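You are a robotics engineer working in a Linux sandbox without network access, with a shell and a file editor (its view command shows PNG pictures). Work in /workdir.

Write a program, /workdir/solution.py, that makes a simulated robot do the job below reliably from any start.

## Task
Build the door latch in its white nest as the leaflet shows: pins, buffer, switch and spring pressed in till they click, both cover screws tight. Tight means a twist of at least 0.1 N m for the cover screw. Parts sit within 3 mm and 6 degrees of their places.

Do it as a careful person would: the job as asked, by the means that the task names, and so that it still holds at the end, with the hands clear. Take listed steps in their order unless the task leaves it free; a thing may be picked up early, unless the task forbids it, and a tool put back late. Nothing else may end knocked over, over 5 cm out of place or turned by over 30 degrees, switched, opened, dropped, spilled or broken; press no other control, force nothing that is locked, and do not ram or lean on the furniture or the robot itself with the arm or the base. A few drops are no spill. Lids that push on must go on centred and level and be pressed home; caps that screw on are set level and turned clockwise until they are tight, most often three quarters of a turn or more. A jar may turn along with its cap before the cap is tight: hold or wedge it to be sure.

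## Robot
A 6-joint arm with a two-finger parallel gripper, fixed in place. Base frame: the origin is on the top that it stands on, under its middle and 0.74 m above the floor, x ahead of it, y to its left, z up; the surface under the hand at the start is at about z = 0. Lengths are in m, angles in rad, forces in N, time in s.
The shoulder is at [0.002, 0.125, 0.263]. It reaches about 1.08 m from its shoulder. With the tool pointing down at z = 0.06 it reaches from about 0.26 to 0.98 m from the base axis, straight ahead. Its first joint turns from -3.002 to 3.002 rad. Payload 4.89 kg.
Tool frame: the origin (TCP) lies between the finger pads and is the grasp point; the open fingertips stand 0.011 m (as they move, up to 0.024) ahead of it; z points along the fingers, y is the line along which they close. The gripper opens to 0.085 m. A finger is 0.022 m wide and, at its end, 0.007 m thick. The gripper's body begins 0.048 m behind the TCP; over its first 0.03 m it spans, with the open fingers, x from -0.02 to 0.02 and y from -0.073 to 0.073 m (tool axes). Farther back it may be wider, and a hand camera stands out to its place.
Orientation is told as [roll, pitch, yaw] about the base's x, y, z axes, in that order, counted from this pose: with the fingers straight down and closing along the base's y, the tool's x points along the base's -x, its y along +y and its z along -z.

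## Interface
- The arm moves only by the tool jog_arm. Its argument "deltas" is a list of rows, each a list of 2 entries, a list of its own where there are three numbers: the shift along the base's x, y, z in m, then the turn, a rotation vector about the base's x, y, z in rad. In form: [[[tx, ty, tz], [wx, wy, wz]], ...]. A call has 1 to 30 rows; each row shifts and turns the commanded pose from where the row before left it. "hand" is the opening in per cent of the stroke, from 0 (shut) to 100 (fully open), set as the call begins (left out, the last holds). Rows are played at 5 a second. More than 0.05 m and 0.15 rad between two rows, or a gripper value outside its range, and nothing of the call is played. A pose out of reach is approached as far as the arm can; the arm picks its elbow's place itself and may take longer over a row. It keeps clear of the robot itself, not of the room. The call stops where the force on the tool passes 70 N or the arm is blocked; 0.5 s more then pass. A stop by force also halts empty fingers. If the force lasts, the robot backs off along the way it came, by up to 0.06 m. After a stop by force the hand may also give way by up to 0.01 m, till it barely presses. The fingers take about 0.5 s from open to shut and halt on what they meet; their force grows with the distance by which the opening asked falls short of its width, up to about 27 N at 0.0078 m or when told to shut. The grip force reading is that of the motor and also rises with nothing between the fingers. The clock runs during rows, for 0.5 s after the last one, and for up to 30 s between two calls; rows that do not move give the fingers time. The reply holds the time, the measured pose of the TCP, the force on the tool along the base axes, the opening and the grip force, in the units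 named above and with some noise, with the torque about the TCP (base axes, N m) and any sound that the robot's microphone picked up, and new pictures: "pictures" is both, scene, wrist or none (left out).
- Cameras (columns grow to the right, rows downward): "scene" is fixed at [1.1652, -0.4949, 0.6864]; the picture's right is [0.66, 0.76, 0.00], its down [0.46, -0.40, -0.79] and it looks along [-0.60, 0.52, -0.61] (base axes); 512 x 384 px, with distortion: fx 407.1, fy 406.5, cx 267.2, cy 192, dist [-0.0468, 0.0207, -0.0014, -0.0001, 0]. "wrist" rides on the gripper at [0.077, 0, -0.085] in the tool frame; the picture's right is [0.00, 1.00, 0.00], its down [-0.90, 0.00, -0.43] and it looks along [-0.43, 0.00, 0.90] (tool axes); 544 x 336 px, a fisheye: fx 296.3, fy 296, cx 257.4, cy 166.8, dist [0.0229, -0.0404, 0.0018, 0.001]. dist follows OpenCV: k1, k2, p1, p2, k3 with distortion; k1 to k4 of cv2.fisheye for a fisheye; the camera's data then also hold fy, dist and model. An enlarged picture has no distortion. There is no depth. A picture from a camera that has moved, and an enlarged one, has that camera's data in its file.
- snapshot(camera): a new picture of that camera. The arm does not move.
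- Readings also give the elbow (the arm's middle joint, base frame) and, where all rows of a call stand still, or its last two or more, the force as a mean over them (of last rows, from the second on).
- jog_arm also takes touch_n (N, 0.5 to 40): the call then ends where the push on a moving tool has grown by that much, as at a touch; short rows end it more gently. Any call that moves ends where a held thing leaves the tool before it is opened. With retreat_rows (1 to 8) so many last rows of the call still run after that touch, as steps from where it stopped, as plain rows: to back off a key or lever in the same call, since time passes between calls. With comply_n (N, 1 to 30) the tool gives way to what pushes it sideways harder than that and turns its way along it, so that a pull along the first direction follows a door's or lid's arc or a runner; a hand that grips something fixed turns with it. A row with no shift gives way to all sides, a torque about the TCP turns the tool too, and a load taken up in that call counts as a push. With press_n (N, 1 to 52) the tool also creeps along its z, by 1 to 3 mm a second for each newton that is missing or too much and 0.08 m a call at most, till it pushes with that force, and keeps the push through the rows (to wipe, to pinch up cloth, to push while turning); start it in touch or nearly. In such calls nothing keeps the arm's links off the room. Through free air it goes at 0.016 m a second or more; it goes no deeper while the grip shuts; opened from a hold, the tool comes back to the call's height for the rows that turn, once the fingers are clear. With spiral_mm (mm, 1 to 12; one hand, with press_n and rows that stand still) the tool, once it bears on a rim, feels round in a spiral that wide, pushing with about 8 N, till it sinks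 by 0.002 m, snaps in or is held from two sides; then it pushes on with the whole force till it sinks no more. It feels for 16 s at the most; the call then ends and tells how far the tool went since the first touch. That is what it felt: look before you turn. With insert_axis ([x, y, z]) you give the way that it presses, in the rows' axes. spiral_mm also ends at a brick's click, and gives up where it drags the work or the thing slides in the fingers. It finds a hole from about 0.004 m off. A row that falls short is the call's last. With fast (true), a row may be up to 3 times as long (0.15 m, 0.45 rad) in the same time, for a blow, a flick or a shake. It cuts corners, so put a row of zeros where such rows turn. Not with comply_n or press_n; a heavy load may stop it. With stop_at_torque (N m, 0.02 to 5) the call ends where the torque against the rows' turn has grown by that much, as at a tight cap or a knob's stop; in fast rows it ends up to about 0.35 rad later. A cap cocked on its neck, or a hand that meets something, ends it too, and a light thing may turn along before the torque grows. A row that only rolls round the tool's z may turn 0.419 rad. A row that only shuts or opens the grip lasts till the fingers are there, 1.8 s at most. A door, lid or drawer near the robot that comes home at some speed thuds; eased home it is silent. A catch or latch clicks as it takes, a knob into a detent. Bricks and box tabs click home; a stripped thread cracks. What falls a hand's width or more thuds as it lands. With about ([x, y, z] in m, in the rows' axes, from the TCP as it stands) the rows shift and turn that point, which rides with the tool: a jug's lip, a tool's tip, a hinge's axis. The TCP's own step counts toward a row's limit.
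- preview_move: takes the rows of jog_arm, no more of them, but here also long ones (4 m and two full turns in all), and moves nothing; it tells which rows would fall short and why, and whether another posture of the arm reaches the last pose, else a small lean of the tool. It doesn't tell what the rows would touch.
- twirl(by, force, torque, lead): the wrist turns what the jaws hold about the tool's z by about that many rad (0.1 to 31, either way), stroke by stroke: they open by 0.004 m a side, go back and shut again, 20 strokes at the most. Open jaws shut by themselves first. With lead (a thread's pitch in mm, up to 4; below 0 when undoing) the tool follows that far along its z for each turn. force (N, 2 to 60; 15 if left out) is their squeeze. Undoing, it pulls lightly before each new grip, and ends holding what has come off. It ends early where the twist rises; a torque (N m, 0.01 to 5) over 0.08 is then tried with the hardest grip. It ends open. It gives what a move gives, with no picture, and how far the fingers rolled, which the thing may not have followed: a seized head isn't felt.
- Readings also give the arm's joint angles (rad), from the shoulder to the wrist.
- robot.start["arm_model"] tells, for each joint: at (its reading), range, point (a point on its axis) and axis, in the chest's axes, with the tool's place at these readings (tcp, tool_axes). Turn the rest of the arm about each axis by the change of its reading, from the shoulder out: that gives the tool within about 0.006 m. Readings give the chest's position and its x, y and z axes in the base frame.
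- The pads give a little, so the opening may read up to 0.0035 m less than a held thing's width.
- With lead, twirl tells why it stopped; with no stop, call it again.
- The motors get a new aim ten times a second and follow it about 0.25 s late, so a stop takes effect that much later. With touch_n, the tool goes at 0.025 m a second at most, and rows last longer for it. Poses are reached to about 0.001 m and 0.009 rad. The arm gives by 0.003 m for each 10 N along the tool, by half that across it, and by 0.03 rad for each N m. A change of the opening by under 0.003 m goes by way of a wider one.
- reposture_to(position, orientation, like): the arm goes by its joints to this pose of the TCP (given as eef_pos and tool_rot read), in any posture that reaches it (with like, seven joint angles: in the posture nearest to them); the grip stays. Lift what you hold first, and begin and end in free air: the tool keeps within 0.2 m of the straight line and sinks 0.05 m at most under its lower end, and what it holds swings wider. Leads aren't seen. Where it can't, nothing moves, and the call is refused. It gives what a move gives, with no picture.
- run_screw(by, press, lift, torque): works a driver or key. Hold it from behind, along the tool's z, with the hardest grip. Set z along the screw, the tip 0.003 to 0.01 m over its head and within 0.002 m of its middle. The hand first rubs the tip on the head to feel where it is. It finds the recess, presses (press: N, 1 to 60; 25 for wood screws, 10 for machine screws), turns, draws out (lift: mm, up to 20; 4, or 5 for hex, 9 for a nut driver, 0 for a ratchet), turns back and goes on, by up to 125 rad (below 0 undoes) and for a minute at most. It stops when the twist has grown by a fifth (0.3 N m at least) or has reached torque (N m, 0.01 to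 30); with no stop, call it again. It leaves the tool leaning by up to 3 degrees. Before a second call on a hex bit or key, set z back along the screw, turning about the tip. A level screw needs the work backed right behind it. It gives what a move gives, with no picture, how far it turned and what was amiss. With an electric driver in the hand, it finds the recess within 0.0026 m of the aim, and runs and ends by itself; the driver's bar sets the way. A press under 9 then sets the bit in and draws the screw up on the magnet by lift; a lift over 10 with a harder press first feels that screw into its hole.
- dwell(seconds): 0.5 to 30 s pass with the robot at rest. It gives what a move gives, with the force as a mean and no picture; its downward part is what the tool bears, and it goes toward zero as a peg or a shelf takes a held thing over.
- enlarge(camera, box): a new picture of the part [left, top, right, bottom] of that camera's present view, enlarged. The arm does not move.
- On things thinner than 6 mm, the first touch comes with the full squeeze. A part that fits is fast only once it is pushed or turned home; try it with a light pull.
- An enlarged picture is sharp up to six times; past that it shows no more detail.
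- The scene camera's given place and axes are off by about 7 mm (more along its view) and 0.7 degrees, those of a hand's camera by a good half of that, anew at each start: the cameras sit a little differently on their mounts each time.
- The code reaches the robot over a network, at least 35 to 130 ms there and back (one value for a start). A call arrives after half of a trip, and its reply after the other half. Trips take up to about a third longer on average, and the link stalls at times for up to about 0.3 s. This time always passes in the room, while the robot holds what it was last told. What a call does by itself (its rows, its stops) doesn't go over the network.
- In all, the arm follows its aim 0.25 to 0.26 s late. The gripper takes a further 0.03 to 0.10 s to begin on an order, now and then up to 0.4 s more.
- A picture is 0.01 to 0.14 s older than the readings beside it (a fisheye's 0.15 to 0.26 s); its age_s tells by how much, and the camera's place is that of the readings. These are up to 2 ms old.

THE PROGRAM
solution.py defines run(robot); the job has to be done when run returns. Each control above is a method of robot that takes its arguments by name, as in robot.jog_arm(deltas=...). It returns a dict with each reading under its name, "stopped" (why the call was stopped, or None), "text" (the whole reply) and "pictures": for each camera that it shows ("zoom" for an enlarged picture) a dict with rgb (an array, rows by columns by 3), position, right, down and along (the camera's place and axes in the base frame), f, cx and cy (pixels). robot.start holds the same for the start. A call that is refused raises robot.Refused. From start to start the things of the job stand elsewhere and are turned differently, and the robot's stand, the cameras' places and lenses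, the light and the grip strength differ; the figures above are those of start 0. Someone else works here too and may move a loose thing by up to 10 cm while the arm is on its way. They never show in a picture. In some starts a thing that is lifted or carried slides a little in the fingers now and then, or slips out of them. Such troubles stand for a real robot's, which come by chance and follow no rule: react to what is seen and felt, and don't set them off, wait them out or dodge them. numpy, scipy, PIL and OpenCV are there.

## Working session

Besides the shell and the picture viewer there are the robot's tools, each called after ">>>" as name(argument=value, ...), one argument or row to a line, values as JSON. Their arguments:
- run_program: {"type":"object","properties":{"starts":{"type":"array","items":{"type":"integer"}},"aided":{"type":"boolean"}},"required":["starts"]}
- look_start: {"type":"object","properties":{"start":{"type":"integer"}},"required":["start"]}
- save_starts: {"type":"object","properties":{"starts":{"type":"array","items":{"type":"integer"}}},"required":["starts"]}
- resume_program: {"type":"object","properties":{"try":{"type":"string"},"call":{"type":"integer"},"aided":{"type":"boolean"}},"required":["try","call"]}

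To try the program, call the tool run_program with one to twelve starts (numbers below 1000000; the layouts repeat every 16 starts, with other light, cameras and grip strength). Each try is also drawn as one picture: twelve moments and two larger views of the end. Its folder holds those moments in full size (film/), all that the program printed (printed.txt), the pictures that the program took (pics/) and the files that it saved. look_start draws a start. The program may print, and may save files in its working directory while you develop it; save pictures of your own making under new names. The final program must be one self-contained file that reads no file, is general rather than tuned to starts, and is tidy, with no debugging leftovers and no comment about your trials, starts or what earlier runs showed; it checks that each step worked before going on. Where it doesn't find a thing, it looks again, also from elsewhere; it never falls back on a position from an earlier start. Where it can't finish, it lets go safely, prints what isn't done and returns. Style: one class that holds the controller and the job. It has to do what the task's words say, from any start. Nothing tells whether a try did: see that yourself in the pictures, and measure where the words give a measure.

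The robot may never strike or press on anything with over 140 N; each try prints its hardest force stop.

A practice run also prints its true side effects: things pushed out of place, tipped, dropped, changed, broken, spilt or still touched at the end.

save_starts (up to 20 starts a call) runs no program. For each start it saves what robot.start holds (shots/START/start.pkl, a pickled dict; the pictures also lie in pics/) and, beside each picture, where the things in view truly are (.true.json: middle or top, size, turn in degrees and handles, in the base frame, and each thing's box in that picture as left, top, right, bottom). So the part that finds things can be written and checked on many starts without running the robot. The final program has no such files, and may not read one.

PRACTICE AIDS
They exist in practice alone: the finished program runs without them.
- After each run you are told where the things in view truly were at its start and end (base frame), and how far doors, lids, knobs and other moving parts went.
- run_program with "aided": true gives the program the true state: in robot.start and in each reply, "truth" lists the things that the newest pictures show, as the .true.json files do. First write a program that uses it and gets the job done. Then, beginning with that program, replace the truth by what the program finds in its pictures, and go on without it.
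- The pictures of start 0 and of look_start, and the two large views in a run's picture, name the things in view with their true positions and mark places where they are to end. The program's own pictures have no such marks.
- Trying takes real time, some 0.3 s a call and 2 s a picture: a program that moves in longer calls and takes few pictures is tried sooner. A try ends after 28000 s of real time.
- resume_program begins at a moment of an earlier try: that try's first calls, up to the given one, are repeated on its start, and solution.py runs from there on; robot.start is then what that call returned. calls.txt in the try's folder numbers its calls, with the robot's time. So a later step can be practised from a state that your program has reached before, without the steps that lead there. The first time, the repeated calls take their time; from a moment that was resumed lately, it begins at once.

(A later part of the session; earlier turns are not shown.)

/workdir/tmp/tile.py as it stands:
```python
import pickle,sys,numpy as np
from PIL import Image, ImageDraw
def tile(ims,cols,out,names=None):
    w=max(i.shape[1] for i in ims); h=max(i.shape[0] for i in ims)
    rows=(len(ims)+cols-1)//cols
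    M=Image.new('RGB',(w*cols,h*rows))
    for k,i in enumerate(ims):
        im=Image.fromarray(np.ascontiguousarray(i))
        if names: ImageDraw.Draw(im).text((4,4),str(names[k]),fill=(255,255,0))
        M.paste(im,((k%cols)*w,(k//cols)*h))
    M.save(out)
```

```bash
cd /workdir; sed -n 1,360p src/ctrl.py
```

```text
from parts import *

STILL = [[0, 0, 0], [0, 0, 0]]
ON_TABLE = (3, 3, 0.05, 1e-4, 1e-4, 0.1)
MARGINS = {"leaflet": 9, "driver": 8, "stand": 5, "tray": 1.5, "nest": 0.8}


class Unfinished(Exception):
    """A step that could not be done."""


class LatchBuilder:
    """Drives the arm and builds the latch."""

    def __init__(self, robot):
        self.robot = robot
        self.shapes = kit_shapes()
        self.rests = {kind: resting_poses(self.shapes[kind]) for kind in GRIPS}
        self.clicked = False
        self.note(robot.start)
        self.measure_arm(robot.start)
        self.hand_picture = make_view(robot.start["pictures"]["wrist"])
        self.given_mount = inv(self.tool) @ self.hand_picture.cam
        self.mount = self.given_mount.copy()
        self.opening = STROKE
        self.grey = None
        self.fixed = {"stand": self.thing("stand", np.eye(4))}
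        self.loose, self.built, self.held = [], [], None

    def thing(self, kind, where, agreement=1.0):
        return Bag(kind=kind, shape=self.shapes[kind], where=where, agreement=agreement, sure=False)

    # ----- readings and kinematics -----

    def note(self, reply):
        """Takes the readings of a reply over."""
        self.reply = reply
        self.tool = pose(np.array(reply["eef_pos"]) * 1000)
        self.tool[:3, :3] = Rotation.from_euler("xyz", reply["tool_rot"]).as_matrix() @ FINGERS_DOWN[:3, :3]
        self.force = np.array(reply["ft_force"], float)
        self.width = reply["width"] * 1000
        self.clicked |= any(sound in reply.get("heard", "") for sound in ("snap", "click"))
        return reply

    def measure_arm(self, start):
        """The lengths of the arm's links, from its model."""
        model = start["arm_model"]
        points = np.array(model["point"]) * 1000 + np.array(start["chest position"]) * 1000
        tcp = (np.array(model["tcp"]) + start["chest position"]) * 1000
        side, out, down = np.array(model["axis"][1]), -np.array(model["axis"][5]), np.array(model["axis"][6])

        def across(v):
            return np.linalg.norm(v - (v @ side) * side)

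        self.arm = Bag(foot=points[0], offset=(points[6] - points[0]) @ side, upper=across(points[3] - points[1]),
                       fore=across(points[4] - points[3]), wrist=(points[6] - points[4]) @ out,
                       hand=(tcp - points[4]) @ down)

    def posture(self, tool):
        """The arm, elbow up, with its tool at this pose; None where it does not reach."""
        arm = self.arm
        wrist = tool[:3, 3] - arm.hand * tool[:3, 2]
        radius = np.linalg.norm((wrist - arm.foot)[:2])
        if radius < arm.offset + 20:
            return None
        swing = heading(wrist - arm.foot) - np.arcsin(arm.offset / radius)
        out, side = np.array([np.cos(swing), np.sin(swing), 0]), np.array([-np.sin(swing), np.cos(swing), 0])
        link = unit(np.cross(tool[:3, 2], side))
        knuckle = wrist - arm.wrist * link
        r, h = (knuckle - arm.foot) @ out, knuckle[2] - arm.foot[2]
        span = np.hypot(r, h)
        if not (r > 0 and 165 < span < arm.upper + arm.fore - 8):
            return None
        rise = np.arctan2(h, r) + np.arccos((arm.upper ** 2 + span ** 2 - arm.fore ** 2) / (2 * arm.upper * span))
        elbow = arm.foot + arm.upper * (np.cos(rise) * out + np.sin(rise) * UP)
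        if np.linalg.norm(elbow[:2] - POLE) < 130:
            return None
        roll = np.arctan2(np.cross(-link, tool[:3, 0]) @ tool[:3, 2], -link @ tool[:3, 0])
        shift = arm.offset * side
        links = ((wrist, knuckle), (knuckle, knuckle - shift), (knuckle - shift, elbow), (elbow + shift, arm.foot + shift))
        return Bag(roll=roll, span=span, links=links, skew=abs(tool[:3, 2] @ side))

    # ----- keeping clear -----

    def obstacles(self, without=None, near=None):
        """Points (x, y, z, margin) on all known things: all of them, and those of the tall things."""
        clouds = []
        for thing in [*self.fixed.values(), *self.built, *self.loose]:
            if thing is not without:
                cloud = apply(thing.where, thing.shape.cloud)
                clouds.append(np.column_stack([cloud, np.full(len(cloud), MARGINS.get(thing.kind, 0.0))]))
        points = np.vstack(clouds)
        away = np.zeros(len(points)) if near is None else np.linalg.norm(points[:, :2] - near[:2], axis=1)
        rough = points[(points[:, 2] > 60) | (np.arange(len(points)) % 7 == 0)]
        return Bag(fine=points[away < 60] if near is not None else rough, rough=rough[rough[:, 2] > 8],
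                   tall=points[(points[:, 2] > 60) & (points[:, 3] > MARGINS["stand"])])

    def clearance(self, tool, boxes, obstacles, least=-99.0):
        """How far the hand and arm stay from the table and the obstacles; it stops looking below `least`."""
        arm = self.posture(tool)
        if arm is None or abs(arm.roll) > 2.95 or arm.skew > 0.9:
            return -99.0
        up = tool[2, :3]
        gap = min(tool[2, 3] + np.minimum(up * low, up * high)[[0, 2]].sum() - abs(up[1]) * high[1] + 1 - 2 * margin
                  for low, high, margin in boxes)
        for points, group in ((obstacles.fine, boxes[:2]), (obstacles.rough, boxes[2:])):
            if gap < least:
                return gap
            local = points.copy()
            local[:, :3] = (points[:, :3] - tool[:3, 3]) @ tool[:3, :3]
            local[:, 1] = np.abs(local[:, 1])
            local = local[(local[:, 1] < 100) & (np.abs(local[:, 0]) < 130)]
            gap = min([gap] + [box_gap(local, low, high) - margin for low, high, margin in group])
        if gap < least:
            return gap
        return min([gap] + [min(line_gap(obstacles.tall, a, b), a[2], b[2]) - 58 for a, b in arm.links])

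    def hazard(self, tool, boxes, obstacles):
        """What speaks against a pose of the tool; infinite where it is out of reach or touches something."""
        gap = self.clearance(tool, boxes, obstacles, 0.4)
        if gap < 0.4:
            return np.inf
        arm = self.posture(tool)
        return (4 * np.exp(-gap / 1.2) + 3 * angle_between(tool[:3, 2], -UP) + 0.1 * abs(arm.roll)
                + 2 * max(abs(arm.roll) - 2.5, 0) + max(arm.span - 785, 185 - arm.span, 0) / 20)

    # ----- moving -----

    def jog(self, goals, settle=0, **options):
        """Plays a list of tool poses, each within one row's limits of the one before; False if it was stopped."""
        rows, last = [], self.tool
        for goal in goals:
            rows.append([((goal[:3, 3] - last[:3, 3]) / 1000).tolist(), rotvec(goal @ inv(last)).tolist()])
            last = goal
        rows += [STILL] * settle
        for first in range(0, len(rows), 30):
            self.note(self.robot.jog_arm(deltas=rows[first:first + 30], hand=self.opening / STROKE * 100, **options))
            if self.reply["stopped"] or "out of reach" in self.reply["text"]:
                return False
        return True

    @staticmethod
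    def line(start, goal, step=48.0):
        """Poses along the straight way from start to goal."""
        shift, turn = goal[:3, 3] - start[:3, 3], rotvec(goal @ inv(start))
        count = int(np.ceil(max(np.linalg.norm(shift) / step, np.linalg.norm(turn) / 0.145, 1)))
        return [shifted(turned(start, turn * k / count, start[:3, 3]), shift * k / count) for k in range(1, count + 1)]

    def arc(self, start, goal):
        """Poses from start to goal that swing round the robot's foot and keep the wrist within its range."""
        foot = self.arm.foot * (1, 1, 0)
        ends = []
        for tool in (start, goal):
            state = self.posture(tool)
            roll = state.roll if state else self.reply["joint angles"][-1]
            azimuth = heading(tool[:3, 3] - foot)
            local = flat(0, 0, 0, -azimuth) @ shifted(tool, -foot) @ flat(0, 0, 0, -roll)
            ends.append((azimuth, roll, local))
        (a0, r0, l0), (a1, r1, l1) = ends
        shift, turn = l1[:3, 3] - l0[:3, 3], rotvec(l1 @ inv(l0))
        for count in itertools.count(max(1, int(abs(r1 - r0 - a1 + a0) / 0.2))):
            goals = [shifted(flat(0, 0, 0, a0 + (a1 - a0) * s) @ shifted(turned(l0, turn * s, l0[:3, 3]), shift * s)
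                             @ flat(0, 0, 0, r0 + (r1 - r0) * s), foot) for s in np.linspace(0, 1, count + 1)]
            if all(len(self.line(a, b)) == 1 for a, b in zip(goals, goals[1:])):
                return goals[1:]

    def raised(self, tool, height):
        """The pose lifted to at least this height, and drawn into the arm's reach."""
        tool = shifted(tool, (0, 0, max(height - tool[2, 3], 0)))
        outward = (tool[:3, 3] - self.arm.foot) * (1, 1, 0)
        step = unit(outward) * (10 if np.linalg.norm(outward) < 450 else -10)
        for _ in range(25):
            if self.posture(tool):
                break
            tool = shifted(tool, step)
        return tool

    def boxes(self):
        """The boxes round the hand as it is, and round what it holds."""
        if not self.held:
            return hand_boxes(min(self.opening, self.width), max(self.opening, self.width))
        corners = apply(self.held.where, self.held.shape.hull)
        corners[:, 1] = np.abs(corners[:, 1])
        return hand_boxes(self.width, self.width) + [(corners.min(0) * (1, 0, 1), corners.max(0), 0)]

    def route(self, goal):
        """The lowest way to a pose that keeps clear of everything; None if there is none."""
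        obstacles, boxes = self.obstacles(), self.boxes()
        wanted = min(14, *(self.clearance(end, boxes, obstacles) - 1 for end in (self.tool, goal)))
        for height in (0, 100, 150, 220, 290, 360):
            first, last = self.raised(self.tool, height), self.raised(goal, height)
            path = self.line(self.tool, first) + [first] + self.arc(first, last) + [last] + self.line(last, goal)
            if all(self.clearance(between, boxes, obstacles, wanted) >= wanted
                   for a, b in zip([self.tool] + path, path) for between in self.line(a, b, 20)):
                return path
        return None

    def travel(self, goal):
        """Goes to a pose through free air; False if it does not get there."""
        path = self.route(goal)
        return bool(path) and self.jog(path, settle=2)

    def move(self, goal, tolerance=0.7, step=25.0):
        """Goes straight to a pose and corrects what is left over."""
        for _ in range(4):
            if not self.jog(self.line(self.tool, goal, step), settle=2):
                return False
            if np.linalg.norm(goal[:3, 3] - self.tool[:3, 3]) < tolerance:
                break
        return True

    def set_opening(self, opening):
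        self.opening = float(np.clip(opening, 0, STROKE))
        self.jog([], settle=3)

    # ----- looking -----

    def look(self, points, margin=8.0):
        """An enlarged picture of the hand camera that holds these points."""
        self.hand_picture.cam = self.tool @ self.mount
        uv = project(self.hand_picture, np.array(points))
        pad = margin * pixels_per_mm(self.hand_picture, np.mean(points, 0))
        h, w = self.hand_picture.rgb.shape[:2]
        half = np.clip(np.ptp(uv, axis=0).max() / 2 + pad, 40, h / 2 - 1)
        centre = np.clip((uv.min(0) + uv.max(0)) / 2, half, (w - 1 - half, h - 1 - half))
        box = np.round(np.r_[centre - half, centre + half]).astype(int).tolist()
        view = make_view(self.robot.enlarge(camera="wrist", box=box)["pictures"]["zoom"])
        view.tool = view.cam @ inv(self.given_mount)
        view.tool[:3, 3] = self.tool[:3, 3]
        view.cam = view.tool @ self.mount
        view.tone = None if self.grey is None else tones(view, self.grey)
        opening = self.held.width if self.held else self.width
        view.screens = [(self.shapes["finger"], view.tool @ flat(0, 0, 0, side) @ flat(0, opening / 2, tip_reach(opening))
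                         @ LEAFLET_UP) for side in (0, np.pi)]
        return view

    def aim(self, target, distance, azimuth, tilt, rise=0.1, aside=0.0):
        """The tool's pose from which the camera sees a point `tilt` off the vertical, `rise` above its middle."""
        along = self.mount[:3, 2]
        squint = np.arctan2(-along[0], along[2]) - rise
        tool = flat(0, 0, 0, azimuth) @ pose(turn=(0, squint - tilt, 0)) @ FINGERS_DOWN
        ray = np.array([np.cos(azimuth) * np.sin(tilt), np.sin(azimuth) * np.sin(tilt), -np.cos(tilt)])
        return shifted(tool, np.asarray(target) - distance * ray - apply(tool, self.mount[:3, 3]) + aside * tool[:3, 1])

    def go_to_see(self, target, distance, tilts=(0.35, 0.1, 0.6, 0.85), azimuth=None, avoid=(), **aiming):
        """Brings the camera to where it has a free view of a point, from another side than the views to avoid."""
        obstacles, boxes = self.obstacles(), self.boxes()
        outward = heading(target - self.arm.foot)
        options = []
        for rank, tilt in enumerate(tilts):
            for side in outward + np.radians(np.arange(-180, 180, 20)):
                tool = self.aim(target, distance, side, tilt, **aiming)
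                eye = apply(tool, self.mount[:3, 3])
                if self.clearance(tool, boxes, obstacles, 15) < 15:
                    continue
                arm = self.posture(tool)
                cost = rank + max(arm.span - 770, 260 - arm.span, 0) / 30 + 0.3 * abs(arm.roll)
                cost += 0 if azimuth is None else 2 * abs(wrap(side - azimuth))
                cost += 5 * sum(max(0.55 - angle_between(eye - target, view.cam[:3, 3] - target), 0) * 4 for view in avoid)
                cost += 10 * (line_gap(obstacles.rough, eye, target + 45 * unit(eye - target)) < 10)
                options.append((cost, tool))
        return any(self.travel(tool) for _, tool in sorted(options, key=lambda option: option[0])[:6])

    # ----- finding the fixed things -----

    def maps(self, views, hue):
        return [(view, likeness(tones(view, table_colour([view]) if view.tool is None else self.grey), hue))
                for view in views]

    def find_nest(self):
        """Finds the nest in the scene camera's picture, and then from above."""
        scene = make_view(self.robot.start["pictures"]["scene"])
        for _ in range(3):
            rough = locate(self.maps([scene], None), patch(70, 47, NEST_TOP), rim(98, 75, NEST_TOP), self.arm.foot,
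                           1100, 8, np.radians(np.arange(0, 180, 7.5)))[1][:3, 3]
            self.jog(self.line(self.tool, self.raised(self.tool, 340)))
            if self.go_to_see(rough, 440, (0.05, 0.25, 0.45), rise=0.2):
                view = self.look([rough], 130)
                found = [fit(self.shapes["nest"], where, [view], (3, 3, 8, 1e-4, 1e-4, 0.1), (4, 3, 2, 1.5, 1))
                         for _, where in match(self.shapes["nest"], spun(np.eye(4), 120), [view], rough, 70, 1.5)[:6]]
                best = max(found, key=lambda item: item.agreement)
                if best.agreement > 0.5:
                    self.fixed["nest"] = self.thing("nest", shifted(best.where, (0, 0, -best.where[2, 3])))
                    return scene, view
            scene = make_view(self.robot.snapshot(camera="scene")["pictures"]["scene"])
        raise Unfinished("the nest was not found")

    def overview(self, spots):
        """Pictures from high above of these places in the nest's frame."""
        views = []
        for spot in spots:
            centre = apply(self.fixed["nest"].where, (*spot, 0))
            if self.go_to_see(centre, 450, (0.05, 0.2, 0.35, 0.5), rise=0.2):
                views.append(self.look([centre], 160))
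        return views

    def find_furniture(self, views):
        """Finds the leaflet, the tray and the screwdriver in its block, all of which the arm must spare."""
        nest, close = self.fixed["nest"].where, [view for view in views if view.tool is not None]

        def sheet(half, foot):
            return np.array([(x, z * 135 / 265 - 96.5, z) for z in range(40, 250, 40) for x in (-half, half)]
                            + [(x, foot * 135 / 265 - 96.5, max(foot, 0)) for x in np.linspace(-half, half, 14)])

        found = {}
        paper = [(view, cv2.morphologyEx(white, cv2.MORPH_CLOSE, np.ones((int(view.f[0] / 15),) * 2, np.uint8)))
                 for view, white in self.maps(views, None)]
        score, where = locate(paper, sheet(203, 8), sheet(222, -24), nest[:3, 3], 600, 5, np.radians(np.arange(0, 360, 2)))
        found["leaflet"] = score, [where @ LEAFLET_UP]
        score, where = locate(self.maps(close, HUES["tray"]), patch(78, 38, TRAY_TOP), rim(92, 52, TRAY_TOP),
                              nest[:3, 3], 500, 4, np.radians(np.arange(0, 180, 5)))
        found["tray"] = score, [where, where @ flat(0, 0, 0, np.pi)]
        score, where = locate(self.maps(views, HUES["driver"]), np.vstack([patch(15, 15, z) for z in (130, 170, 210)]),
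                              rim(34, 34, 170), nest[:3, 3], 600, 5, [0])
        where = locate(self.maps(close, HUES["block"]), rim(46, 29, 69), rim(62, 44, 70), where[:3, 3], 25, 2.5,
                       np.radians(np.arange(0, 180, 4)))[1]
        found["driver"] = score, [where]
        for kind, (score, poses) in found.items():
            if score > 0.2:
                fits = [fit(self.shapes[kind], where, close, (9, 9, 1e-3, 1e-5, 1e-5, 0.06), (12, 8, 6, 4, 3, 2, 1.5))
                        for where in poses]
                self.fixed[kind] = self.thing(kind, max(fits, key=lambda item: item.agreement).where)

    def calibrate(self, views):
        """Looks at the nest from several sides and works out its pose and how the camera really sits."""
        nest = self.fixed["nest"]
        centre = apply(nest.where, (0, 0, NEST_TOP))
        outward, close = heading(centre - self.arm.foot), []
        for azimuth, aside, tilt in ((-1.5, 0, 0.35), (0, 95, 0.3), (0, -95, 0.3), (1.5, 0, 0.55)):
            if self.go_to_see(centre, 230, (tilt, 0.15), outward + azimuth, aside=aside):
                close.append(self.look(apply(nest.where, rim(78, 55, NEST_TOP)), 6))
        best, dice = None, np.random.default_rng(0)
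        for attempt in range(24):
            guess = self.given_mount @ pose(dice.normal(0, 5, 3) * (attempt > 1))
            found = fit_with_camera(nest.shape, nest.where @ flat(0, 0, 0, np.pi * attempt), views + close, guess,
                                    self.given_mount, (30, 30, 0.2, 1e-5, 1e-5, 0.3))
            best = max(best or found, found, key=lambda item: item.agreement)
            if attempt > 2 and attempt % 2 and best.agreement > 0.8:
                break
        if len(close) < 3 or best.agreement < 0.6:
            raise Unfinished("the nest was not seen well enough")
        nest.where, self.mount = best.where, best.mount
        for view in views + close:
            self.remount(view)

    def remount(self, view):
        view.cam = view.tool @ self.mount

    # ----- finding the parts -----

    def mask(self, view, things):
        """Takes the pixels of these things, and of the fingers, out of a picture's free part."""
        taken = [silhouette(view, shape, where, 3) for shape, where in view.screens]
        for thing in things:
            if thing.kind in ("nest", "tray") or thing.kind == "frame" and any(thing is t for t in self.built):
                taken.append(drawn_edges(view, thing.shape, thing.where, 3.5))
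            else:
                taken.append(silhouette(view, thing.shape, thing.where, 3 + MARGINS.get(thing.kind, 0)))
        view.free = 1 - np.any(taken, 0).astype(np.float32)
```

```bash
cd /workdir; sed -n 360,700p src/ctrl.py; cat tmp/dv.py
```

```text
    def floors(self, centre):
        """The heights of the surfaces that a thing near this point may lie on."""
        points = np.array([centre + (x, y, 0) for x in (-5, 5) for y in (-5, 5)])
        levels = np.zeros(len(points))
        for thing in [*self.fixed.values(), *self.built]:
            if thing.kind not in ("leaflet", "stand"):
                levels = np.maximum(levels, thing.where[2, 3] + top_of(thing.shape, apply(inv(thing.where), points)))
        return sorted(set(levels.round(1)))

    def colour_share(self, kind, views, where):
        """How well the colour at a pose suits a kind of part."""
        shares = []
        for view in views:
            tone = view.tone[silhouette(view, self.shapes[kind], where, 0)][None]
            if tone.size:
                if kind in HUES:
                    shares.append(min(3 * likeness(tone, HUES[kind]).mean(), 1))
                else:
                    grey = np.interp(np.linalg.norm(tone[..., 1:], axis=2), (0.12, 0.22), (1, 0))
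                    shade = {"buffer": (1, 0), "claw": (1, 0.7), "pin": (0.6, 1), "screw": (0.6, 1)}.get(kind, (1, 1))
                    shares.append((grey * np.interp(tone[..., 0], (-0.7, -0.4), shade)).mean())
        return np.mean(shares) if shares else 0.0

    def best_fit(self, kind, poses, views, slack=ON_TABLE):
        """The best of the fits that begin at these poses, as a thing."""
        others = [(thing.shape, thing.where) for thing in self.fixed.values() if thing.kind in ("nest", "tray")]
        fits = [fit(self.shapes[kind], where, views, slack, (2, 1.5, 1, 0.7, 0.5), others=others) for where in poses]
        for item in fits:
            item.evidence += 5 * (item.where[2, 2] > 0.95)
        best = max(fits, key=lambda item: item.evidence)
        thing = self.thing(kind, best.where, best.agreement * min(1, 0.3 + self.colour_share(kind, views, best.where)))
        thing.evidence = best.evidence
        thing.sure = thing.agreement > 0.55 and any(np.linalg.norm((view.cam - best.where)[:3, 3]) < 300 for view in views)
        return thing

    def recognise(self, kind, views, centre):
        """The likeliest pose of a small part near a point."""
        shape, poses = self.shapes[kind], []
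        step = float(np.clip(1.6 / pixels_per_mm(views[0], centre), 0.4, 0.8))
        for floor in self.floors(centre):
            for rank, rest in enumerate(self.rests[kind]):
                count = 1 if shape.round and abs(rest[2, 2]) > 0.99 else 24
                found = match(shape, spun(shifted(rest, (0, 0, floor)), count), views, centre, shape.radius * 0.8, step)
                poses += [(score * (1 if rank else 1.2), where) for score, where in found[:2]]
        poses = [where for _, where in sorted(poses, key=lambda item: -item[0])[:6]]
        poses += [where for where in self.sockets(kind) if np.linalg.norm(where[:2, 3] - centre[:2]) < 10]
        return self.best_fit(kind, poses, views)

    def sockets(self, kind):
        """The poses in which a round part can stand in a hole of the tray."""
        if "tray" not in self.fixed or kind not in SHANKS:
            return []
        radius, length = SHANKS[kind]
        holes = [(x, y, TRAY_TOP) for x, y, bore in TRAY_HOLES if bore > radius]
        holes += [(*p, BUSH_TOP) for p in BUSHES if kind == "screw"]
        return [self.fixed["tray"].where @ flat(x, y, top - length) for x, y, top in holes]

    def covering(self, views, point, margin):
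        """The views that show a point, and all within `margin` mm of it."""
        return [view for view in views
                if in_picture(view, project(view, point), margin * pixels_per_mm(view, point))
                and sample(view.open, project(view, point)[None, None])[0, 0] > 0.5]

    def update(self, views, large):
        """Brings the list of loose parts up to date with these pictures; `large` are the large kinds to look for."""
        for view in views:
            view.tone = tones(view, self.grey)
            self.mask(view, [thing for thing in self.fixed.values() if thing.kind not in ("nest", "tray")])
            view.open = view.free
        spots, kept = [], []
        for thing in self.loose:
            middle = apply(thing.where, thing.shape.middle)
            seeing = self.covering(views, middle, 0.6 * thing.shape.radius)
            if not seeing:
                kept.append(thing)
            elif thing.kind in SMALL:
                spots.append((0.059, middle))
            else:
                kept += [t for t in [self.best_fit(thing.kind, [thing.where], seeing)] if t.agreement > 0.5]
        self.loose = kept
        for kind in large:
            if not any(thing.kind == kind for thing in self.loose):
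                self.spot_large(kind, views)
        for view in views:
            self.mask(view, [*self.fixed.values(), *self.built, *self.loose])
            spots += [(strength, on_plane(view, pixel, 12)) for strength, pixel in busy_spots(view)]
        spots += [(0.05, where[:3, 3]) for where in self.sockets("screw")]
        self.spot_small(sorted(spots, key=lambda spot: -spot[0]), views)

    def spot_large(self, kind, views):
        """Looks for a large part all over the pictures."""
        shape, found = self.shapes[kind], []
        for view in views:
            self.mask(view, [*self.fixed.values(), *self.built, *self.loose])
            centre = on_plane(view, np.array(view.rgb.shape[1::-1]) / 2, 0)
            span = 0.6 * len(view.rgb) / pixels_per_mm(view, centre)
            found += match(shape, spun(np.eye(4), int(shape.radius * 1.4)), [view], centre, span, 1.8, FACES[kind])[:1]
        fits = [self.best_fit(kind, [where], seeing) for _, where in sorted(found, key=lambda item: -item[0])[:4]
                for seeing in [self.covering(views, apply(where, shape.middle), 0)] if seeing]
        self.loose += sorted((thing for thing in fits if thing.agreement > 0.45), key=lambda thing: -thing.agreement)[:1]

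    def spot_small(self, spots, views):
        """Tries the small kinds of part at each of these (strength, place); a strong spot is kept in any case."""
        tried = []
        for strength, centre in spots:
            seeing = self.covering(views, centre, 5)
            if not seeing or len(tried) > 30 or any(np.linalg.norm((centre - other)[:2]) < 5 for other in tried):
                continue
            if any(line_gap(np.c_[apply(thing.where, thing.shape.cloud), np.zeros(len(thing.shape.cloud))],
                            centre * (1, 1, 0), centre + 30 * UP) < 4 for thing in self.loose):
                continue
            tried.append(centre)
            kinds = [kind for kind in SMALL if self.colour_share(kind, seeing, flat(*centre[:2])) > 0.3]
            found = [thing for thing in (self.recognise(kind, seeing, centre) for kind in kinds)
                     if thing.agreement > (0.3 if strength > 0.06 else 0.6)]
            if found:
                thing = max(found, key=lambda item: item.evidence + 30 * (item.kind in HUES))
                if all(self.apart(thing, other) for other in self.loose + self.built):
                    self.loose.append(thing)

    @staticmethod
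    def apart(thing, other):
        """Whether two things take up different room."""
        points = (thing.shape.cloud + thing.shape.centre) / 2
        return inside(other.shape, apply(inv(other.where) @ thing.where, points)).mean() < 0.1

    def survey(self):
        """Finds the nest, the furniture and the parts."""
        scene, top = self.find_nest()
        views = [top] + self.overview([(x * side, 125 * side - 15) for side in (1, -1) for x in (-330, -110, 110, 330)])
        self.grey = table_colour(views)
        self.find_furniture(views + [scene])
        self.calibrate([top])
        for view in views:
            self.remount(view)
        self.find_furniture(views + [scene])
        self.update(views, FACES)

    def search(self, kind, near, effort):
        """Looks for a part that is not where it was: first round that place, then over ever more of the table."""
        if effort == 0 and near is not None:
            x, y = apply(inv(self.fixed["nest"].where), near)[:2]
            spots = [(x, y)]
        else:
            xs, ys = ((-330, -110, 110, 330), (110, -140)) if effort < 2 else ((-440, -220, 0, 220, 440), (190, -30, -250))
            spots = [(x * (-1) ** row, y) for row, y in enumerate(ys) for x in xs]
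        self.update(self.overview(spots), [kind] if kind in FACES else [])

    def find(self, kind, near=None):
        """A loose part of this kind, seen from close by."""
        effort = 0
        for _ in range(14):
            options = [thing for thing in self.loose if thing.kind == kind
                       or {kind, thing.kind} == {"pin", "screw"} and not thing.sure]
            if not options:
                if effort == 3:
                    break
                self.search(kind, near, effort)
                effort += 1
                continue
            guess = max(options, key=lambda thing: thing.agreement + thing.sure + 0.3 * (thing.kind == kind))
            centre, radius, views = apply(guess.where, guess.shape.middle), guess.shape.radius, []
            for _ in range(2 if kind in SMALL else 1):
                if self.go_to_see(centre, 175 + radius, avoid=views):
                    views.append(self.look([centre], radius + 20))
            self.loose = [thing for thing in self.loose if views or thing is not guess]
            self.update(views, [kind] if kind in FACES else [])
            here = [thing for thing in self.loose if np.linalg.norm(apply(thing.where, thing.shape.middle) - centre) < 15]
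            for thing in here:
                if thing.kind == kind and thing.sure:
                    return thing
            self.loose = [thing for thing in self.loose if thing.sure or not any(thing is other for other in here)]
            near = centre if guess.kind == kind and guess.agreement > 0.55 else near
        raise Unfinished(f"no {kind} was found")

    # ----- handling parts -----

    def plan(self, part, targets):
        """The best hold with which the part can be picked up and set down at one of the target poses."""
        spins = spun(np.eye(4), 24 if part.shape.round else 1)
        own = np.column_stack([part.shape.cloud, np.zeros(len(part.shape.cloud))])
        best = Bag(cost=np.inf)
        rooms = {}

        def hazard(tool, boxes):
            key = tuple((apply(tool, (0, 0, 15))[:2] / 25).round())
            if key not in rooms:
                rooms[key] = self.obstacles(part, np.array(key) * 25)
            return self.hazard(tool, boxes, rooms[key])

        for hold in holds(part.kind):
            if hold.cost > best.cost - 1:
                break
            local = np.column_stack([apply(inv(hold.tool), own[:, :3]), own[:, 3]])
            local[:, 1] = np.abs(local[:, 1])
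            if any(box_gap(local, low, high) < 0.6 for low, high, _ in hand_boxes(hold.width + 2, hold.width + 6)):
                continue
            picks = [(hazard(tool, hand_boxes(hold.width, hold.width + spare)) + (spare < 9) * 0.6, spare, tool)
                     for tool in (part.where @ spin @ hold.tool for spin in spins) if tool[2, 2] < -0.3
                     for spare in (9, 5)]
            cost, spare, pick = min(picks, key=lambda item: item[0], default=(np.inf, 0, None))
            if hold.cost + cost < best.cost:
                boxes = hand_boxes(hold.width, hold.width + 4.5)
                more, target = min(((hazard(target @ hold.tool, boxes), target) for target in targets),
                                   key=lambda item: item[0])
                if hold.cost + cost + more < best.cost:
                    best = Bag(cost=hold.cost + cost + more, hold=hold, pick=pick, opening=hold.width + spare, target=target)
        return best if best.cost < np.inf else None

    def pick(self, part, plan):
        """Takes a last look at the part, grips it and lifts it; True if it is in the hand."""
        self.opening = plan.opening
        if not self.travel(self.raised(shifted(plan.pick, 42 * UP), 0)):
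            return False
        seen = self.best_fit(part.kind, [part.where], [self.look(apply(part.where, part.shape.hull))], (1, 1, *ON_TABLE[2:]))
        if seen.agreement < 0.45:
            return False
        grasp = seen.where @ inv(part.where) @ plan.pick
        if part.shape.round and abs(part.where[2, 2]) > 0.99:
            grasp[:3, :3] = plan.pick[:3, :3]
            grasp[:3, 3] = plan.pick[:3, 3] + seen.where[:3, 3] - part.where[:3, 3]
        if not (self.move(shifted(grasp, 28 * UP)) and self.jog(self.line(self.tool, grasp, 5), 2, touch_n=4)
                and (np.linalg.norm((grasp - self.tool)[:3, 3]) < 0.7 or self.move(grasp))):
            self.rise()
            return False
        self.set_opening(0)
        if abs(self.width - plan.hold.width) > 2.5:
            self.set_opening(plan.opening)
            self.rise()
            return False
        self.loose = [thing for thing in self.loose if thing is not part]
        miss = (inv(self.tool) @ grasp)[:3, 3] * (1, 0, 1)
        self.held = Bag(kind=part.kind, shape=part.shape, where=shifted(inv(plan.hold.tool), miss),
                        width=plan.hold.width, reading=self.width)
        self.rise(36)
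        return self.still_held()

    def rise(self, height=40):
        self.jog(self.line(self.tool, self.raised(shifted(self.tool, height * UP), 0), 12), settle=2)

    def still_held(self):
        if self.held and self.width < self.held.reading - 1.5:
            self.held = None
        return self.held is not None

    def look_at_hold(self):
        """Finds how the part sits in the fingers; gives how well it agrees with the picture."""
        held = self.held
        view = self.look(apply(self.tool @ held.where, held.shape.hull), 6)
        found = fit(held.shape, view.tool @ held.where, [view], (1, 0.2, 0.15, 0.015, 0.04, 0.015),
                    (1.5, 1, 0.7, 0.5, 0.5), view.tool)
        held.where = inv(view.tool) @ found.where
        return found.agreement

    def release(self):
        """Lets go and draws the hand up."""
        self.set_opening(self.held.width + 4.5)
        self.held = None
        self.rise()

    def carrying(self, target, height):
        """The tool's pose that holds the part this high over its target."""
        return shifted(target, height * UP) @ inv(self.held.where)

    def height_over(self, target):
        return (self.tool @ self.held.where)[2, 3] - target[2, 3]

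    def lower(self, target, entry, press):
        """Carries the held part over its target and feels it down into place; True if its guide has taken it."""
        if not (self.travel(self.carrying(target, entry + 14)) and self.still_held()):
            return False
        self.look_at_hold()
        self.move(self.carrying(target, entry + 6), 0.5)
        self.jog(self.line(self.tool, self.carrying(target, -1.5), 2.5), 2, touch_n=5)
        if self.still_held() and not self.clicked and (press > 8 or self.height_over(target) > 1.5):
            self.jog([], 3, press_n=press, spiral_mm=3, insert_axis=[0, 0, -1])
        return self.still_held() and (self.clicked or self.height_over(target) < max(entry - 5, 0.6 * entry))

    def press_home(self, part, step):
        """Presses on a part with the fingertips; gives how far it stands above its place."""
        self.opening = step.straddle
        boxes = hand_boxes(step.straddle, step.straddle)
        top = apply(part.where, step.top) + tip_reach(step.straddle) * UP
        obstacles = self.obstacles(part, top)
        tool = min((shifted(spin, top) for spin in spun(FINGERS_DOWN, 24)),
                   key=lambda tool: self.hazard(shifted(tool, 1.5 * UP), boxes, obstacles))
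        if not self.travel(shifted(tool, 32 * UP)):
            return np.inf
        self.move(shifted(tool, 16 * UP))
        self.jog(self.line(self.tool, shifted(tool, -3 * UP), 2.5), 2, touch_n=4)
        self.jog([], 6, press_n=15 if step.clicks else 6)
        excess = self.tool[2, 3] - tool[2, 3]
        self.rise()
        return excess

    def inspect(self, part):
        """Looks at a part that has been set in, and notes its true turn; True if it sits in its place."""
        others = [(thing.shape, thing.where) for thing in self.built if thing is not part]
        view = self.look(apply(part.where, part.shape.hull), 8)
        found = fit(part.shape, part.where, [view], (1, 1, 0.05, 1e-3, 1e-3, 0.1), others=others)
        off = inv(part.where) @ found.where
        turn = 0 if part.shape.round else heading(off[:3, 0])
        part.where = part.where @ flat(0, 0, 0, turn)
        return found.agreement > 0.45 and np.linalg.norm(off[:3, 3]) < 1.5 and abs(turn) < np.radians(3.5)

    def install(self, step):
        """Does one step of the leaflet."""
        seat = self.fixed["nest"].where @ flat(0, 0, NEST_TOP) @ step.seat
        if step.kind == "lever":
            seat[:3, :3] = self.built[-1].where[:3, :3]
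        part = self.find(step.kind)
        plan = self.plan(part, [seat @ step.slant @ spin for spin in spun(np.eye(4), 24 if part.shape.round else 1)])
        if not self.pick(part, plan):
            raise Unfinished("pick")
        self.clicked = False
        if not self.lower(plan.target, step.entry, 12 if step.clicks else 7):
            raise Unfinished("lower")
        if step.kind == "screw":
            return plan
        home = self.clicked if step.clicks else self.height_over(seat) < 1.2
        self.release()
        part = self.thing(step.kind, seat)
        self.built.append(part)
        if not home or True:
            self.press_home(part, step)
        self.inspect(part)
import sys, pickle, json
sys.path.insert(0,'/workdir/src'); sys.path.insert(0,'/workdir/tmp')
from parts import *
from tile import tile
np.set_printoptions(precision=2,suppress=True,linewidth=200)
def fat(v):
    v.img=cv2.GaussianBlur(np.sqrt(v.rgb.astype(np.float32)+8)*16,(0,0),0.9); v.free=np.ones(v.rgb.shape[:2],np.float32); return v
def overlay(v,items,scale=1,im=None,r=10):
    if im is None: im=cv2.resize(v.rgb,None,fx=scale,fy=scale,interpolation=cv2.INTER_CUBIC).copy()
    for shape,where in items:
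        pts,tan,o=visible_edges(shape,where,v.cam[:3,3])
        for q,oo in zip(project(v,apply(where,pts)),o):
            q=((q+0.5)*scale-0.5)
            if abs(q).max()<5000: cv2.circle(im,(int(q[0]*16),int(q[1]*16)),r,(255,0,255) if oo else (255,255,0),-1,cv2.LINE_AA,4)
    return im
def ortho(v,where,z,x0,x1,y0,y1,k=8,grid=5):
    xs,ys=np.meshgrid(np.arange(x0,x1,1/k),np.arange(y1,y0,-1/k))
    uv=project(v,apply(where,np.dstack([xs,ys,np.full_like(xs,z)]))).astype(np.float32)
    im=cv2.remap(v.rgb,uv[...,0],uv[...,1],cv2.INTER_CUBIC).copy()
    if grid:
        g=im.copy()
        for x in range(int(np.ceil(x0/grid))*grid,int(x1),grid):
            cv2.line(g,(int((x-x0)*k),0),(int((x-x0)*k),im.shape[0]),(0,255,255) if x%(2*grid)==0 else (0,160,160),1)
        for y in range(int(np.ceil(y0/grid))*grid,int(y1),grid):
            cv2.line(g,(0,int((y1-y)*k)),(im.shape[1],int((y1-y)*k)),(0,255,255) if y%(2*grid)==0 else (0,160,160),1)
        im=cv2.addWeighted(im,0.7,g,0.3,0)
        G=2*grid
        for x in range(int(np.ceil(x0/G))*G,int(x1),G): cv2.putText(im,str(x),(int((x-x0)*k)+2,12),0,0.4,(255,255,0))
        for y in range(int(np.ceil(y0/G))*G,int(y1),G): cv2.putText(im,str(y),(2,int((y1-y)*k)-2),0,0.4,(255,255,0))
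    return im
def truth(s):
    T={}
    for t in json.load(open(f'/workdir/shots/{s}/pics/000_scene.true.json'))['things']:
        n=t['name']; n=n+'2' if n in T else n
        T[n]=t
    return T
def log(s,run='008'):
    return pickle.load(open(f'/workdir/runs/{run}_start{s}/log.pkl','rb'))
def survey(s):
    L=log(s); N,M=pickle.load(open('/workdir/tmp/cal1.pkl','rb'))[s]
    V=[fat(v) for v in L['survey']+[L['first']]]
    for v in V: v.cam=v.tool@M
    return L,N,M,V
def mosaic(V,N,z,x0,x1,y0,y1,k):
    xs,ys=np.meshgrid(np.arange(x0,x1,1/k),np.arange(y1,y0,-1/k)); G=apply(N,np.dstack([xs,ys,np.full_like(xs,z)]))
    best=np.full(xs.shape,1e9); out=np.zeros(xs.shape+(3,),np.uint8)
    for v in V:
        uv=project(v,G); d=np.abs(uv-272).max(2); m=(d<best)&in_picture(v,uv); best[m]=d[m]; out[m]=sample(v.rgb,uv)[m]
    return out
def views(L):
    out=[]
    for d in L['views']:
        v=Bag(rgb=cv2.imdecode(d['jpg'],1),model=None,dist=None,screens=[],**{k:d[k] for k in d if k!='jpg'}); out.append(fat(v))
    return out
def rl(name):
    import glob
    return pickle.load(open(glob.glob(f'/workdir/runs/{name}*/log.pkl')[0],'rb'))
def fmt(m): return ' '.join(f'{x:.2f}' for x in m[:3,3])+' /'+' '.join(f'{x:.2f}' for x in np.degrees(rotvec(m)))+';'
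def calls(L,a,b):
    for n,name,k,r in L['calls']:
        if a<=n<=b: print(n,name,len(k.get('deltas',[])),{x:(round(y,1) if isinstance(y,float) else y) for x,y in k.items() if x!='deltas'},r.get('eef_pos'),r.get('ft_force'),r.get('width'),r.get('grasp_force'),(r.get('stopped') or '')[:40],r.get('heard',''))
```

>>> resume_program(
  try="010_start3",
  call=27,
  aided=true,
)

```text
start 3: the program ran to its end; ended at 277 s after 127 calls; force stops 0; side effects: none; picture: runs/015_start3/film.png
truly, at the start (base frame, m): latch frame middle [0.364, 0.047, 0.012], turned -175.0 degrees; latch claw middle [0.413, 0.166, 0.008], turned -23.0 degrees; latch pawl middle [0.15, 0.338, 0.008], turned -10.0 degrees; release lever middle [0.238, 0.303, 0.01], turned 52.0 degrees; latch cover middle [0.359, 0.342, 0.009], turned 27.0 degrees; pivot pin middle [0.552, 0.155, 0.015], turned 24.0 degrees; pivot pin middle [0.486, 0.451, 0.015], turned 134.0 degrees; rubber buffer middle [0.583, 0.399, 0.009], turned 121.0 degrees; micro switch middle [0.515, 0.376, 0.008], turned -60.0 degrees; pawl spring middle [0.741, 0.145, 0.007], turned -165.0 degrees; cover screw middle [0.788, 0.121, 0.008], turned 6.0 degrees; leaflet middle [0.56, 0.601, 0.133], turned 0.0 degrees
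truly, at the end (base frame, m): latch frame middle [0.5, 0.27, 0.032], turned 0.0 degrees; latch claw middle [0.413, 0.166, 0.008], turned -23.0 degrees; latch pawl middle [0.15, 0.338, 0.008], turned -10.0 degrees; release lever middle [0.238, 0.303, 0.01], turned 52.0 degrees; latch cover middle [0.359, 0.342, 0.009], turned 27.0 degrees; pivot pin middle [0.474, 0.262, 0.035], turned -19.0 degrees; pivot pin middle [0.528, 0.28, 0.035], turned 117.0 degrees; rubber buffer middle [0.5, 0.287, 0.029], turned 31.0 degrees; micro switch middle [0.515, 0.376, 0.008], turned -60.0 degrees; pawl spring middle [0.741, 0.145, 0.007], turned -165.0 degrees; cover screw middle [0.788, 0.121, 0.008], turned 6.0 degrees; cover screw middle [0.581, 0.354, 0.008], turned -15.0 degrees; leaflet middle [0.56, 0.601, 0.133], turned 0.0 degrees; way bar (green end pushed in: it drives in; red: o middle [0.72, 0.408, 0.108], slid to 0.005 (shut -0.005, open 0.005); electric cross screwdriver shaft middle [0.722, 0.413, 0.055], turned to -0.0 degrees (shut 0.0, open 360.0); tool block middle [0.722, 0.413, 0.035], turned -18.0 degrees
truly, parts that move: way bar (green end pushed in: it drives in; red: o slides from -5 (shut) to 5 (open) mm: 5 at the start, 5 to 5 on the way, 5 at the end; electric cross screwdriver shaft turns from 0 (shut) to 360 (open) degrees: -0 at the start, -0 to -0 on the way, -0 at the end
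```

```bash
cd /workdir; cut -c1-260 runs/015_start3/trace.txt
```

```text
[30 57s] plan frame 363.50 47.71 -0.00 /-0.0 -0.0 -174.9; 1 (1.1, '0.00 40.30 32.07 /0.0 180.0 0.0;', 12.4) 0.3
[40 75s] pick True 4.1
[42 81s] hold -0.19 0.15 0.04 /-0.4 -0.2 0.1; 0.3249930182987797
[47 87s]     jog_arm {'touch_n': 5} | stopped in row 5: the force on the tool changed by as much as was asked; the commanded pose now lies on the row's line, as far along as the tool got F [-1.2, -0.3, -2.6] w 0.0041
[48 90s]     jog_arm {'press_n': 7, 'spiral_mm': 3, 'insert_axis': [0, 0, -1]} | the tool went since the first touch: [-0.0007, -0.0004, -0.0061] / stopped in row 3: it sank and bears again, or is held from two sides; the commanded pose is now the measured one
[48 90s] lower True -0.28 -0.39 0.59 /-0.7 -0.4 0.1; [-0.6 -0.4 -2.4] False
[55 102s]     jog_arm {'touch_n': 4} | stopped in row 9: the force on the tool changed by as much as was asked; the commanded pose now lies on the row's line, as far along as the tool got F [0.8, -0.8, 0.5] w 0.0
[57 105s] press_home -0.16 False
[58 105s] inspect True 0.00 0.00 0.00 /-0.0 0.0 -0.1; [([0.02, 0.043], 0.0, 0)]
[58 105s] MARK frame real 53 cpu 2
[62 113s] plan pin 551.52 155.09 -0.03 /0.0 -0.0 -1.8; 24 (0.3, '0.00 0.00 33.20 /0.0 180.0 0.0;', 19) 0.1
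[73 132s] pick True 9.6
[75 135s] hold -0.27 0.37 0.03 /-0.3 -0.6 0.0; 0.8228145082167441
[80 142s]     jog_arm {'touch_n': 5} | stopped in row 5: the force on the tool changed by as much as was asked; the commanded pose now lies on the row's line, as far along as the tool got F [-0.1, -0.6, -0.7] w 0.0096
[81 144s]     jog_arm {'press_n': 12, 'spiral_mm': 3, 'insert_axis': [0, 0, -1]} | the tool went since the first touch: [0.0002, 0.0002, -0.0012] / heard: snap / stopped in row 3: it sank and bears again, or is held from two sides; the commanded pose is now th
[81 144s] lower True 0.04 -0.18 -0.59 /0.2 0.1 -0.1; [ 0.  -0.2  0. ] True
[86 154s]     jog_arm {'touch_n': 4} | stopped in row 9: the force on the tool changed by as much as was asked; the commanded pose now lies on the row's line, as far along as the tool got F [1.2, 0.6, 1.5] w 0.0
[88 158s] press_home -0.36 True
[89 158s] inspect True 0.00 0.00 0.00 /0.0 0.0 0.0; [([0.02, 0.05], -19.0, 0), ([0.0, 0.029], 134.0, 0)]
[89 158s] MARK pin real 105 cpu 4
[97 178s] plan pin 485.57 451.49 0.00 /-0.0 -0.0 1.9; 24 (0.2, '0.00 0.00 33.20 /0.0 180.0 0.0;', 19) 0.1
[103 190s] pick True 9.6
[105 193s] hold 0.30 0.42 0.04 /-0.4 -0.5 0.0; 0.8620107003549065
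[110 199s]     jog_arm {'touch_n': 5} | stopped in row 4: the force on the tool changed by as much as was asked; the commanded pose now lies on the row's line, as far along as the tool got F [0.3, -0.3, 0.1] w 0.0096
[111 203s]     jog_arm {'press_n': 12, 'spiral_mm': 3, 'insert_axis': [0, 0, -1]} | the tool went since the first touch: [-0.0019, -0.0002, -0.0037] / heard: snap / stopped in row 3: it sank and bears again, or is held from two sides; the commanded pose is now
[111 203s] lower True -1.07 0.25 0.13 /0.0 -0.5 0.0; [ 0.   1.  -0.2] True
[117 213s]     jog_arm {'touch_n': 4} | stopped in row 8: the force on the tool changed by as much as was asked; the commanded pose now lies on the row's line, as far along as the tool got F [0.2, -0.9, 1.6] w 0.0
[119 217s] press_home -0.06 True
[120 217s] inspect True 0.00 0.00 0.00 /0.0 0.0 0.0; [([0.02, 0.05], -19.0, 0), ([0.02, 0.05], 118.0, 0)]
[120 217s] MARK pin real 164 cpu 9
[124 224s] plan buffer 582.51 399.25 -0.02 /0.0 -0.0 1.1; 24 (0.7, '0.00 0.00 30.67 /0.0 180.0 0.0;', 24) 0.2
[135 244s] pick True 14.6
[137 248s] hold -0.24 0.32 0.04 /-0.3 0.0 0.0; 0.8061623055704177
[141 253s]     jog_arm {'touch_n': 5} | stopped in row 5: the force on the tool changed by as much as was asked; the commanded pose now lies on the row's line, as far along as the tool got F [-0.3, 0.3, 0.3] w 0.0146
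[142 255s]     jog_arm {'press_n': 12, 'spiral_mm': 3, 'insert_axis': [0, 0, -1]} | the tool went since the first touch: [-0.0002, 0.0002, -0.0029] / heard: snap / stopped in row 3: it sank and bears again, or is held from two sides; the commanded pose is now 
[142 255s] lower True 0.34 -0.08 -0.70 /0.0 -0.4 -0.2; [-0.7 -0.1  1.5] True
[147 266s]     jog_arm {'touch_n': 4} | stopped in row 8: the force on the tool changed by as much as was asked; the commanded pose now lies on the row's line, as far along as the tool got F [0.7, -0.7, 1.2] w 0.0001
[149 270s] press_home -0.01 True
[150 270s] inspect True 0.00 0.00 0.00 /0.0 0.0 0.0; [([0.02, 0.038], 31.0, 0)]
[150 270s] MARK buffer real 210 cpu 11
[154 277s] plan switch 517.96 378.23 0.02 /0.0 -0.0 -60.0; 1 None 2.1
[154 277s] Traceback (most recent call last):
  File "solution.py", line 1464, in run
    b.tag=step.kind; b.install(step); b.mark(step.kind)
                     ~~~~~~~~~^^^^^^
  File "solution.py", line 1379, in install
    if not self.pick(part, plan):
           ~~~~~~~~~^^^^^^^^^^^^
  File "solution.py", line 1445, in pick
    r=LatchBuilder.pick(s,part,plan); s.say('pick',r,round(s.width,1)); return r
  File "solution.py", line 1278, in pick
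    self.opening = plan.opening
                   ^^^^^^^^^^^^
AttributeError: 'NoneType' object has no attribute 'opening'
```

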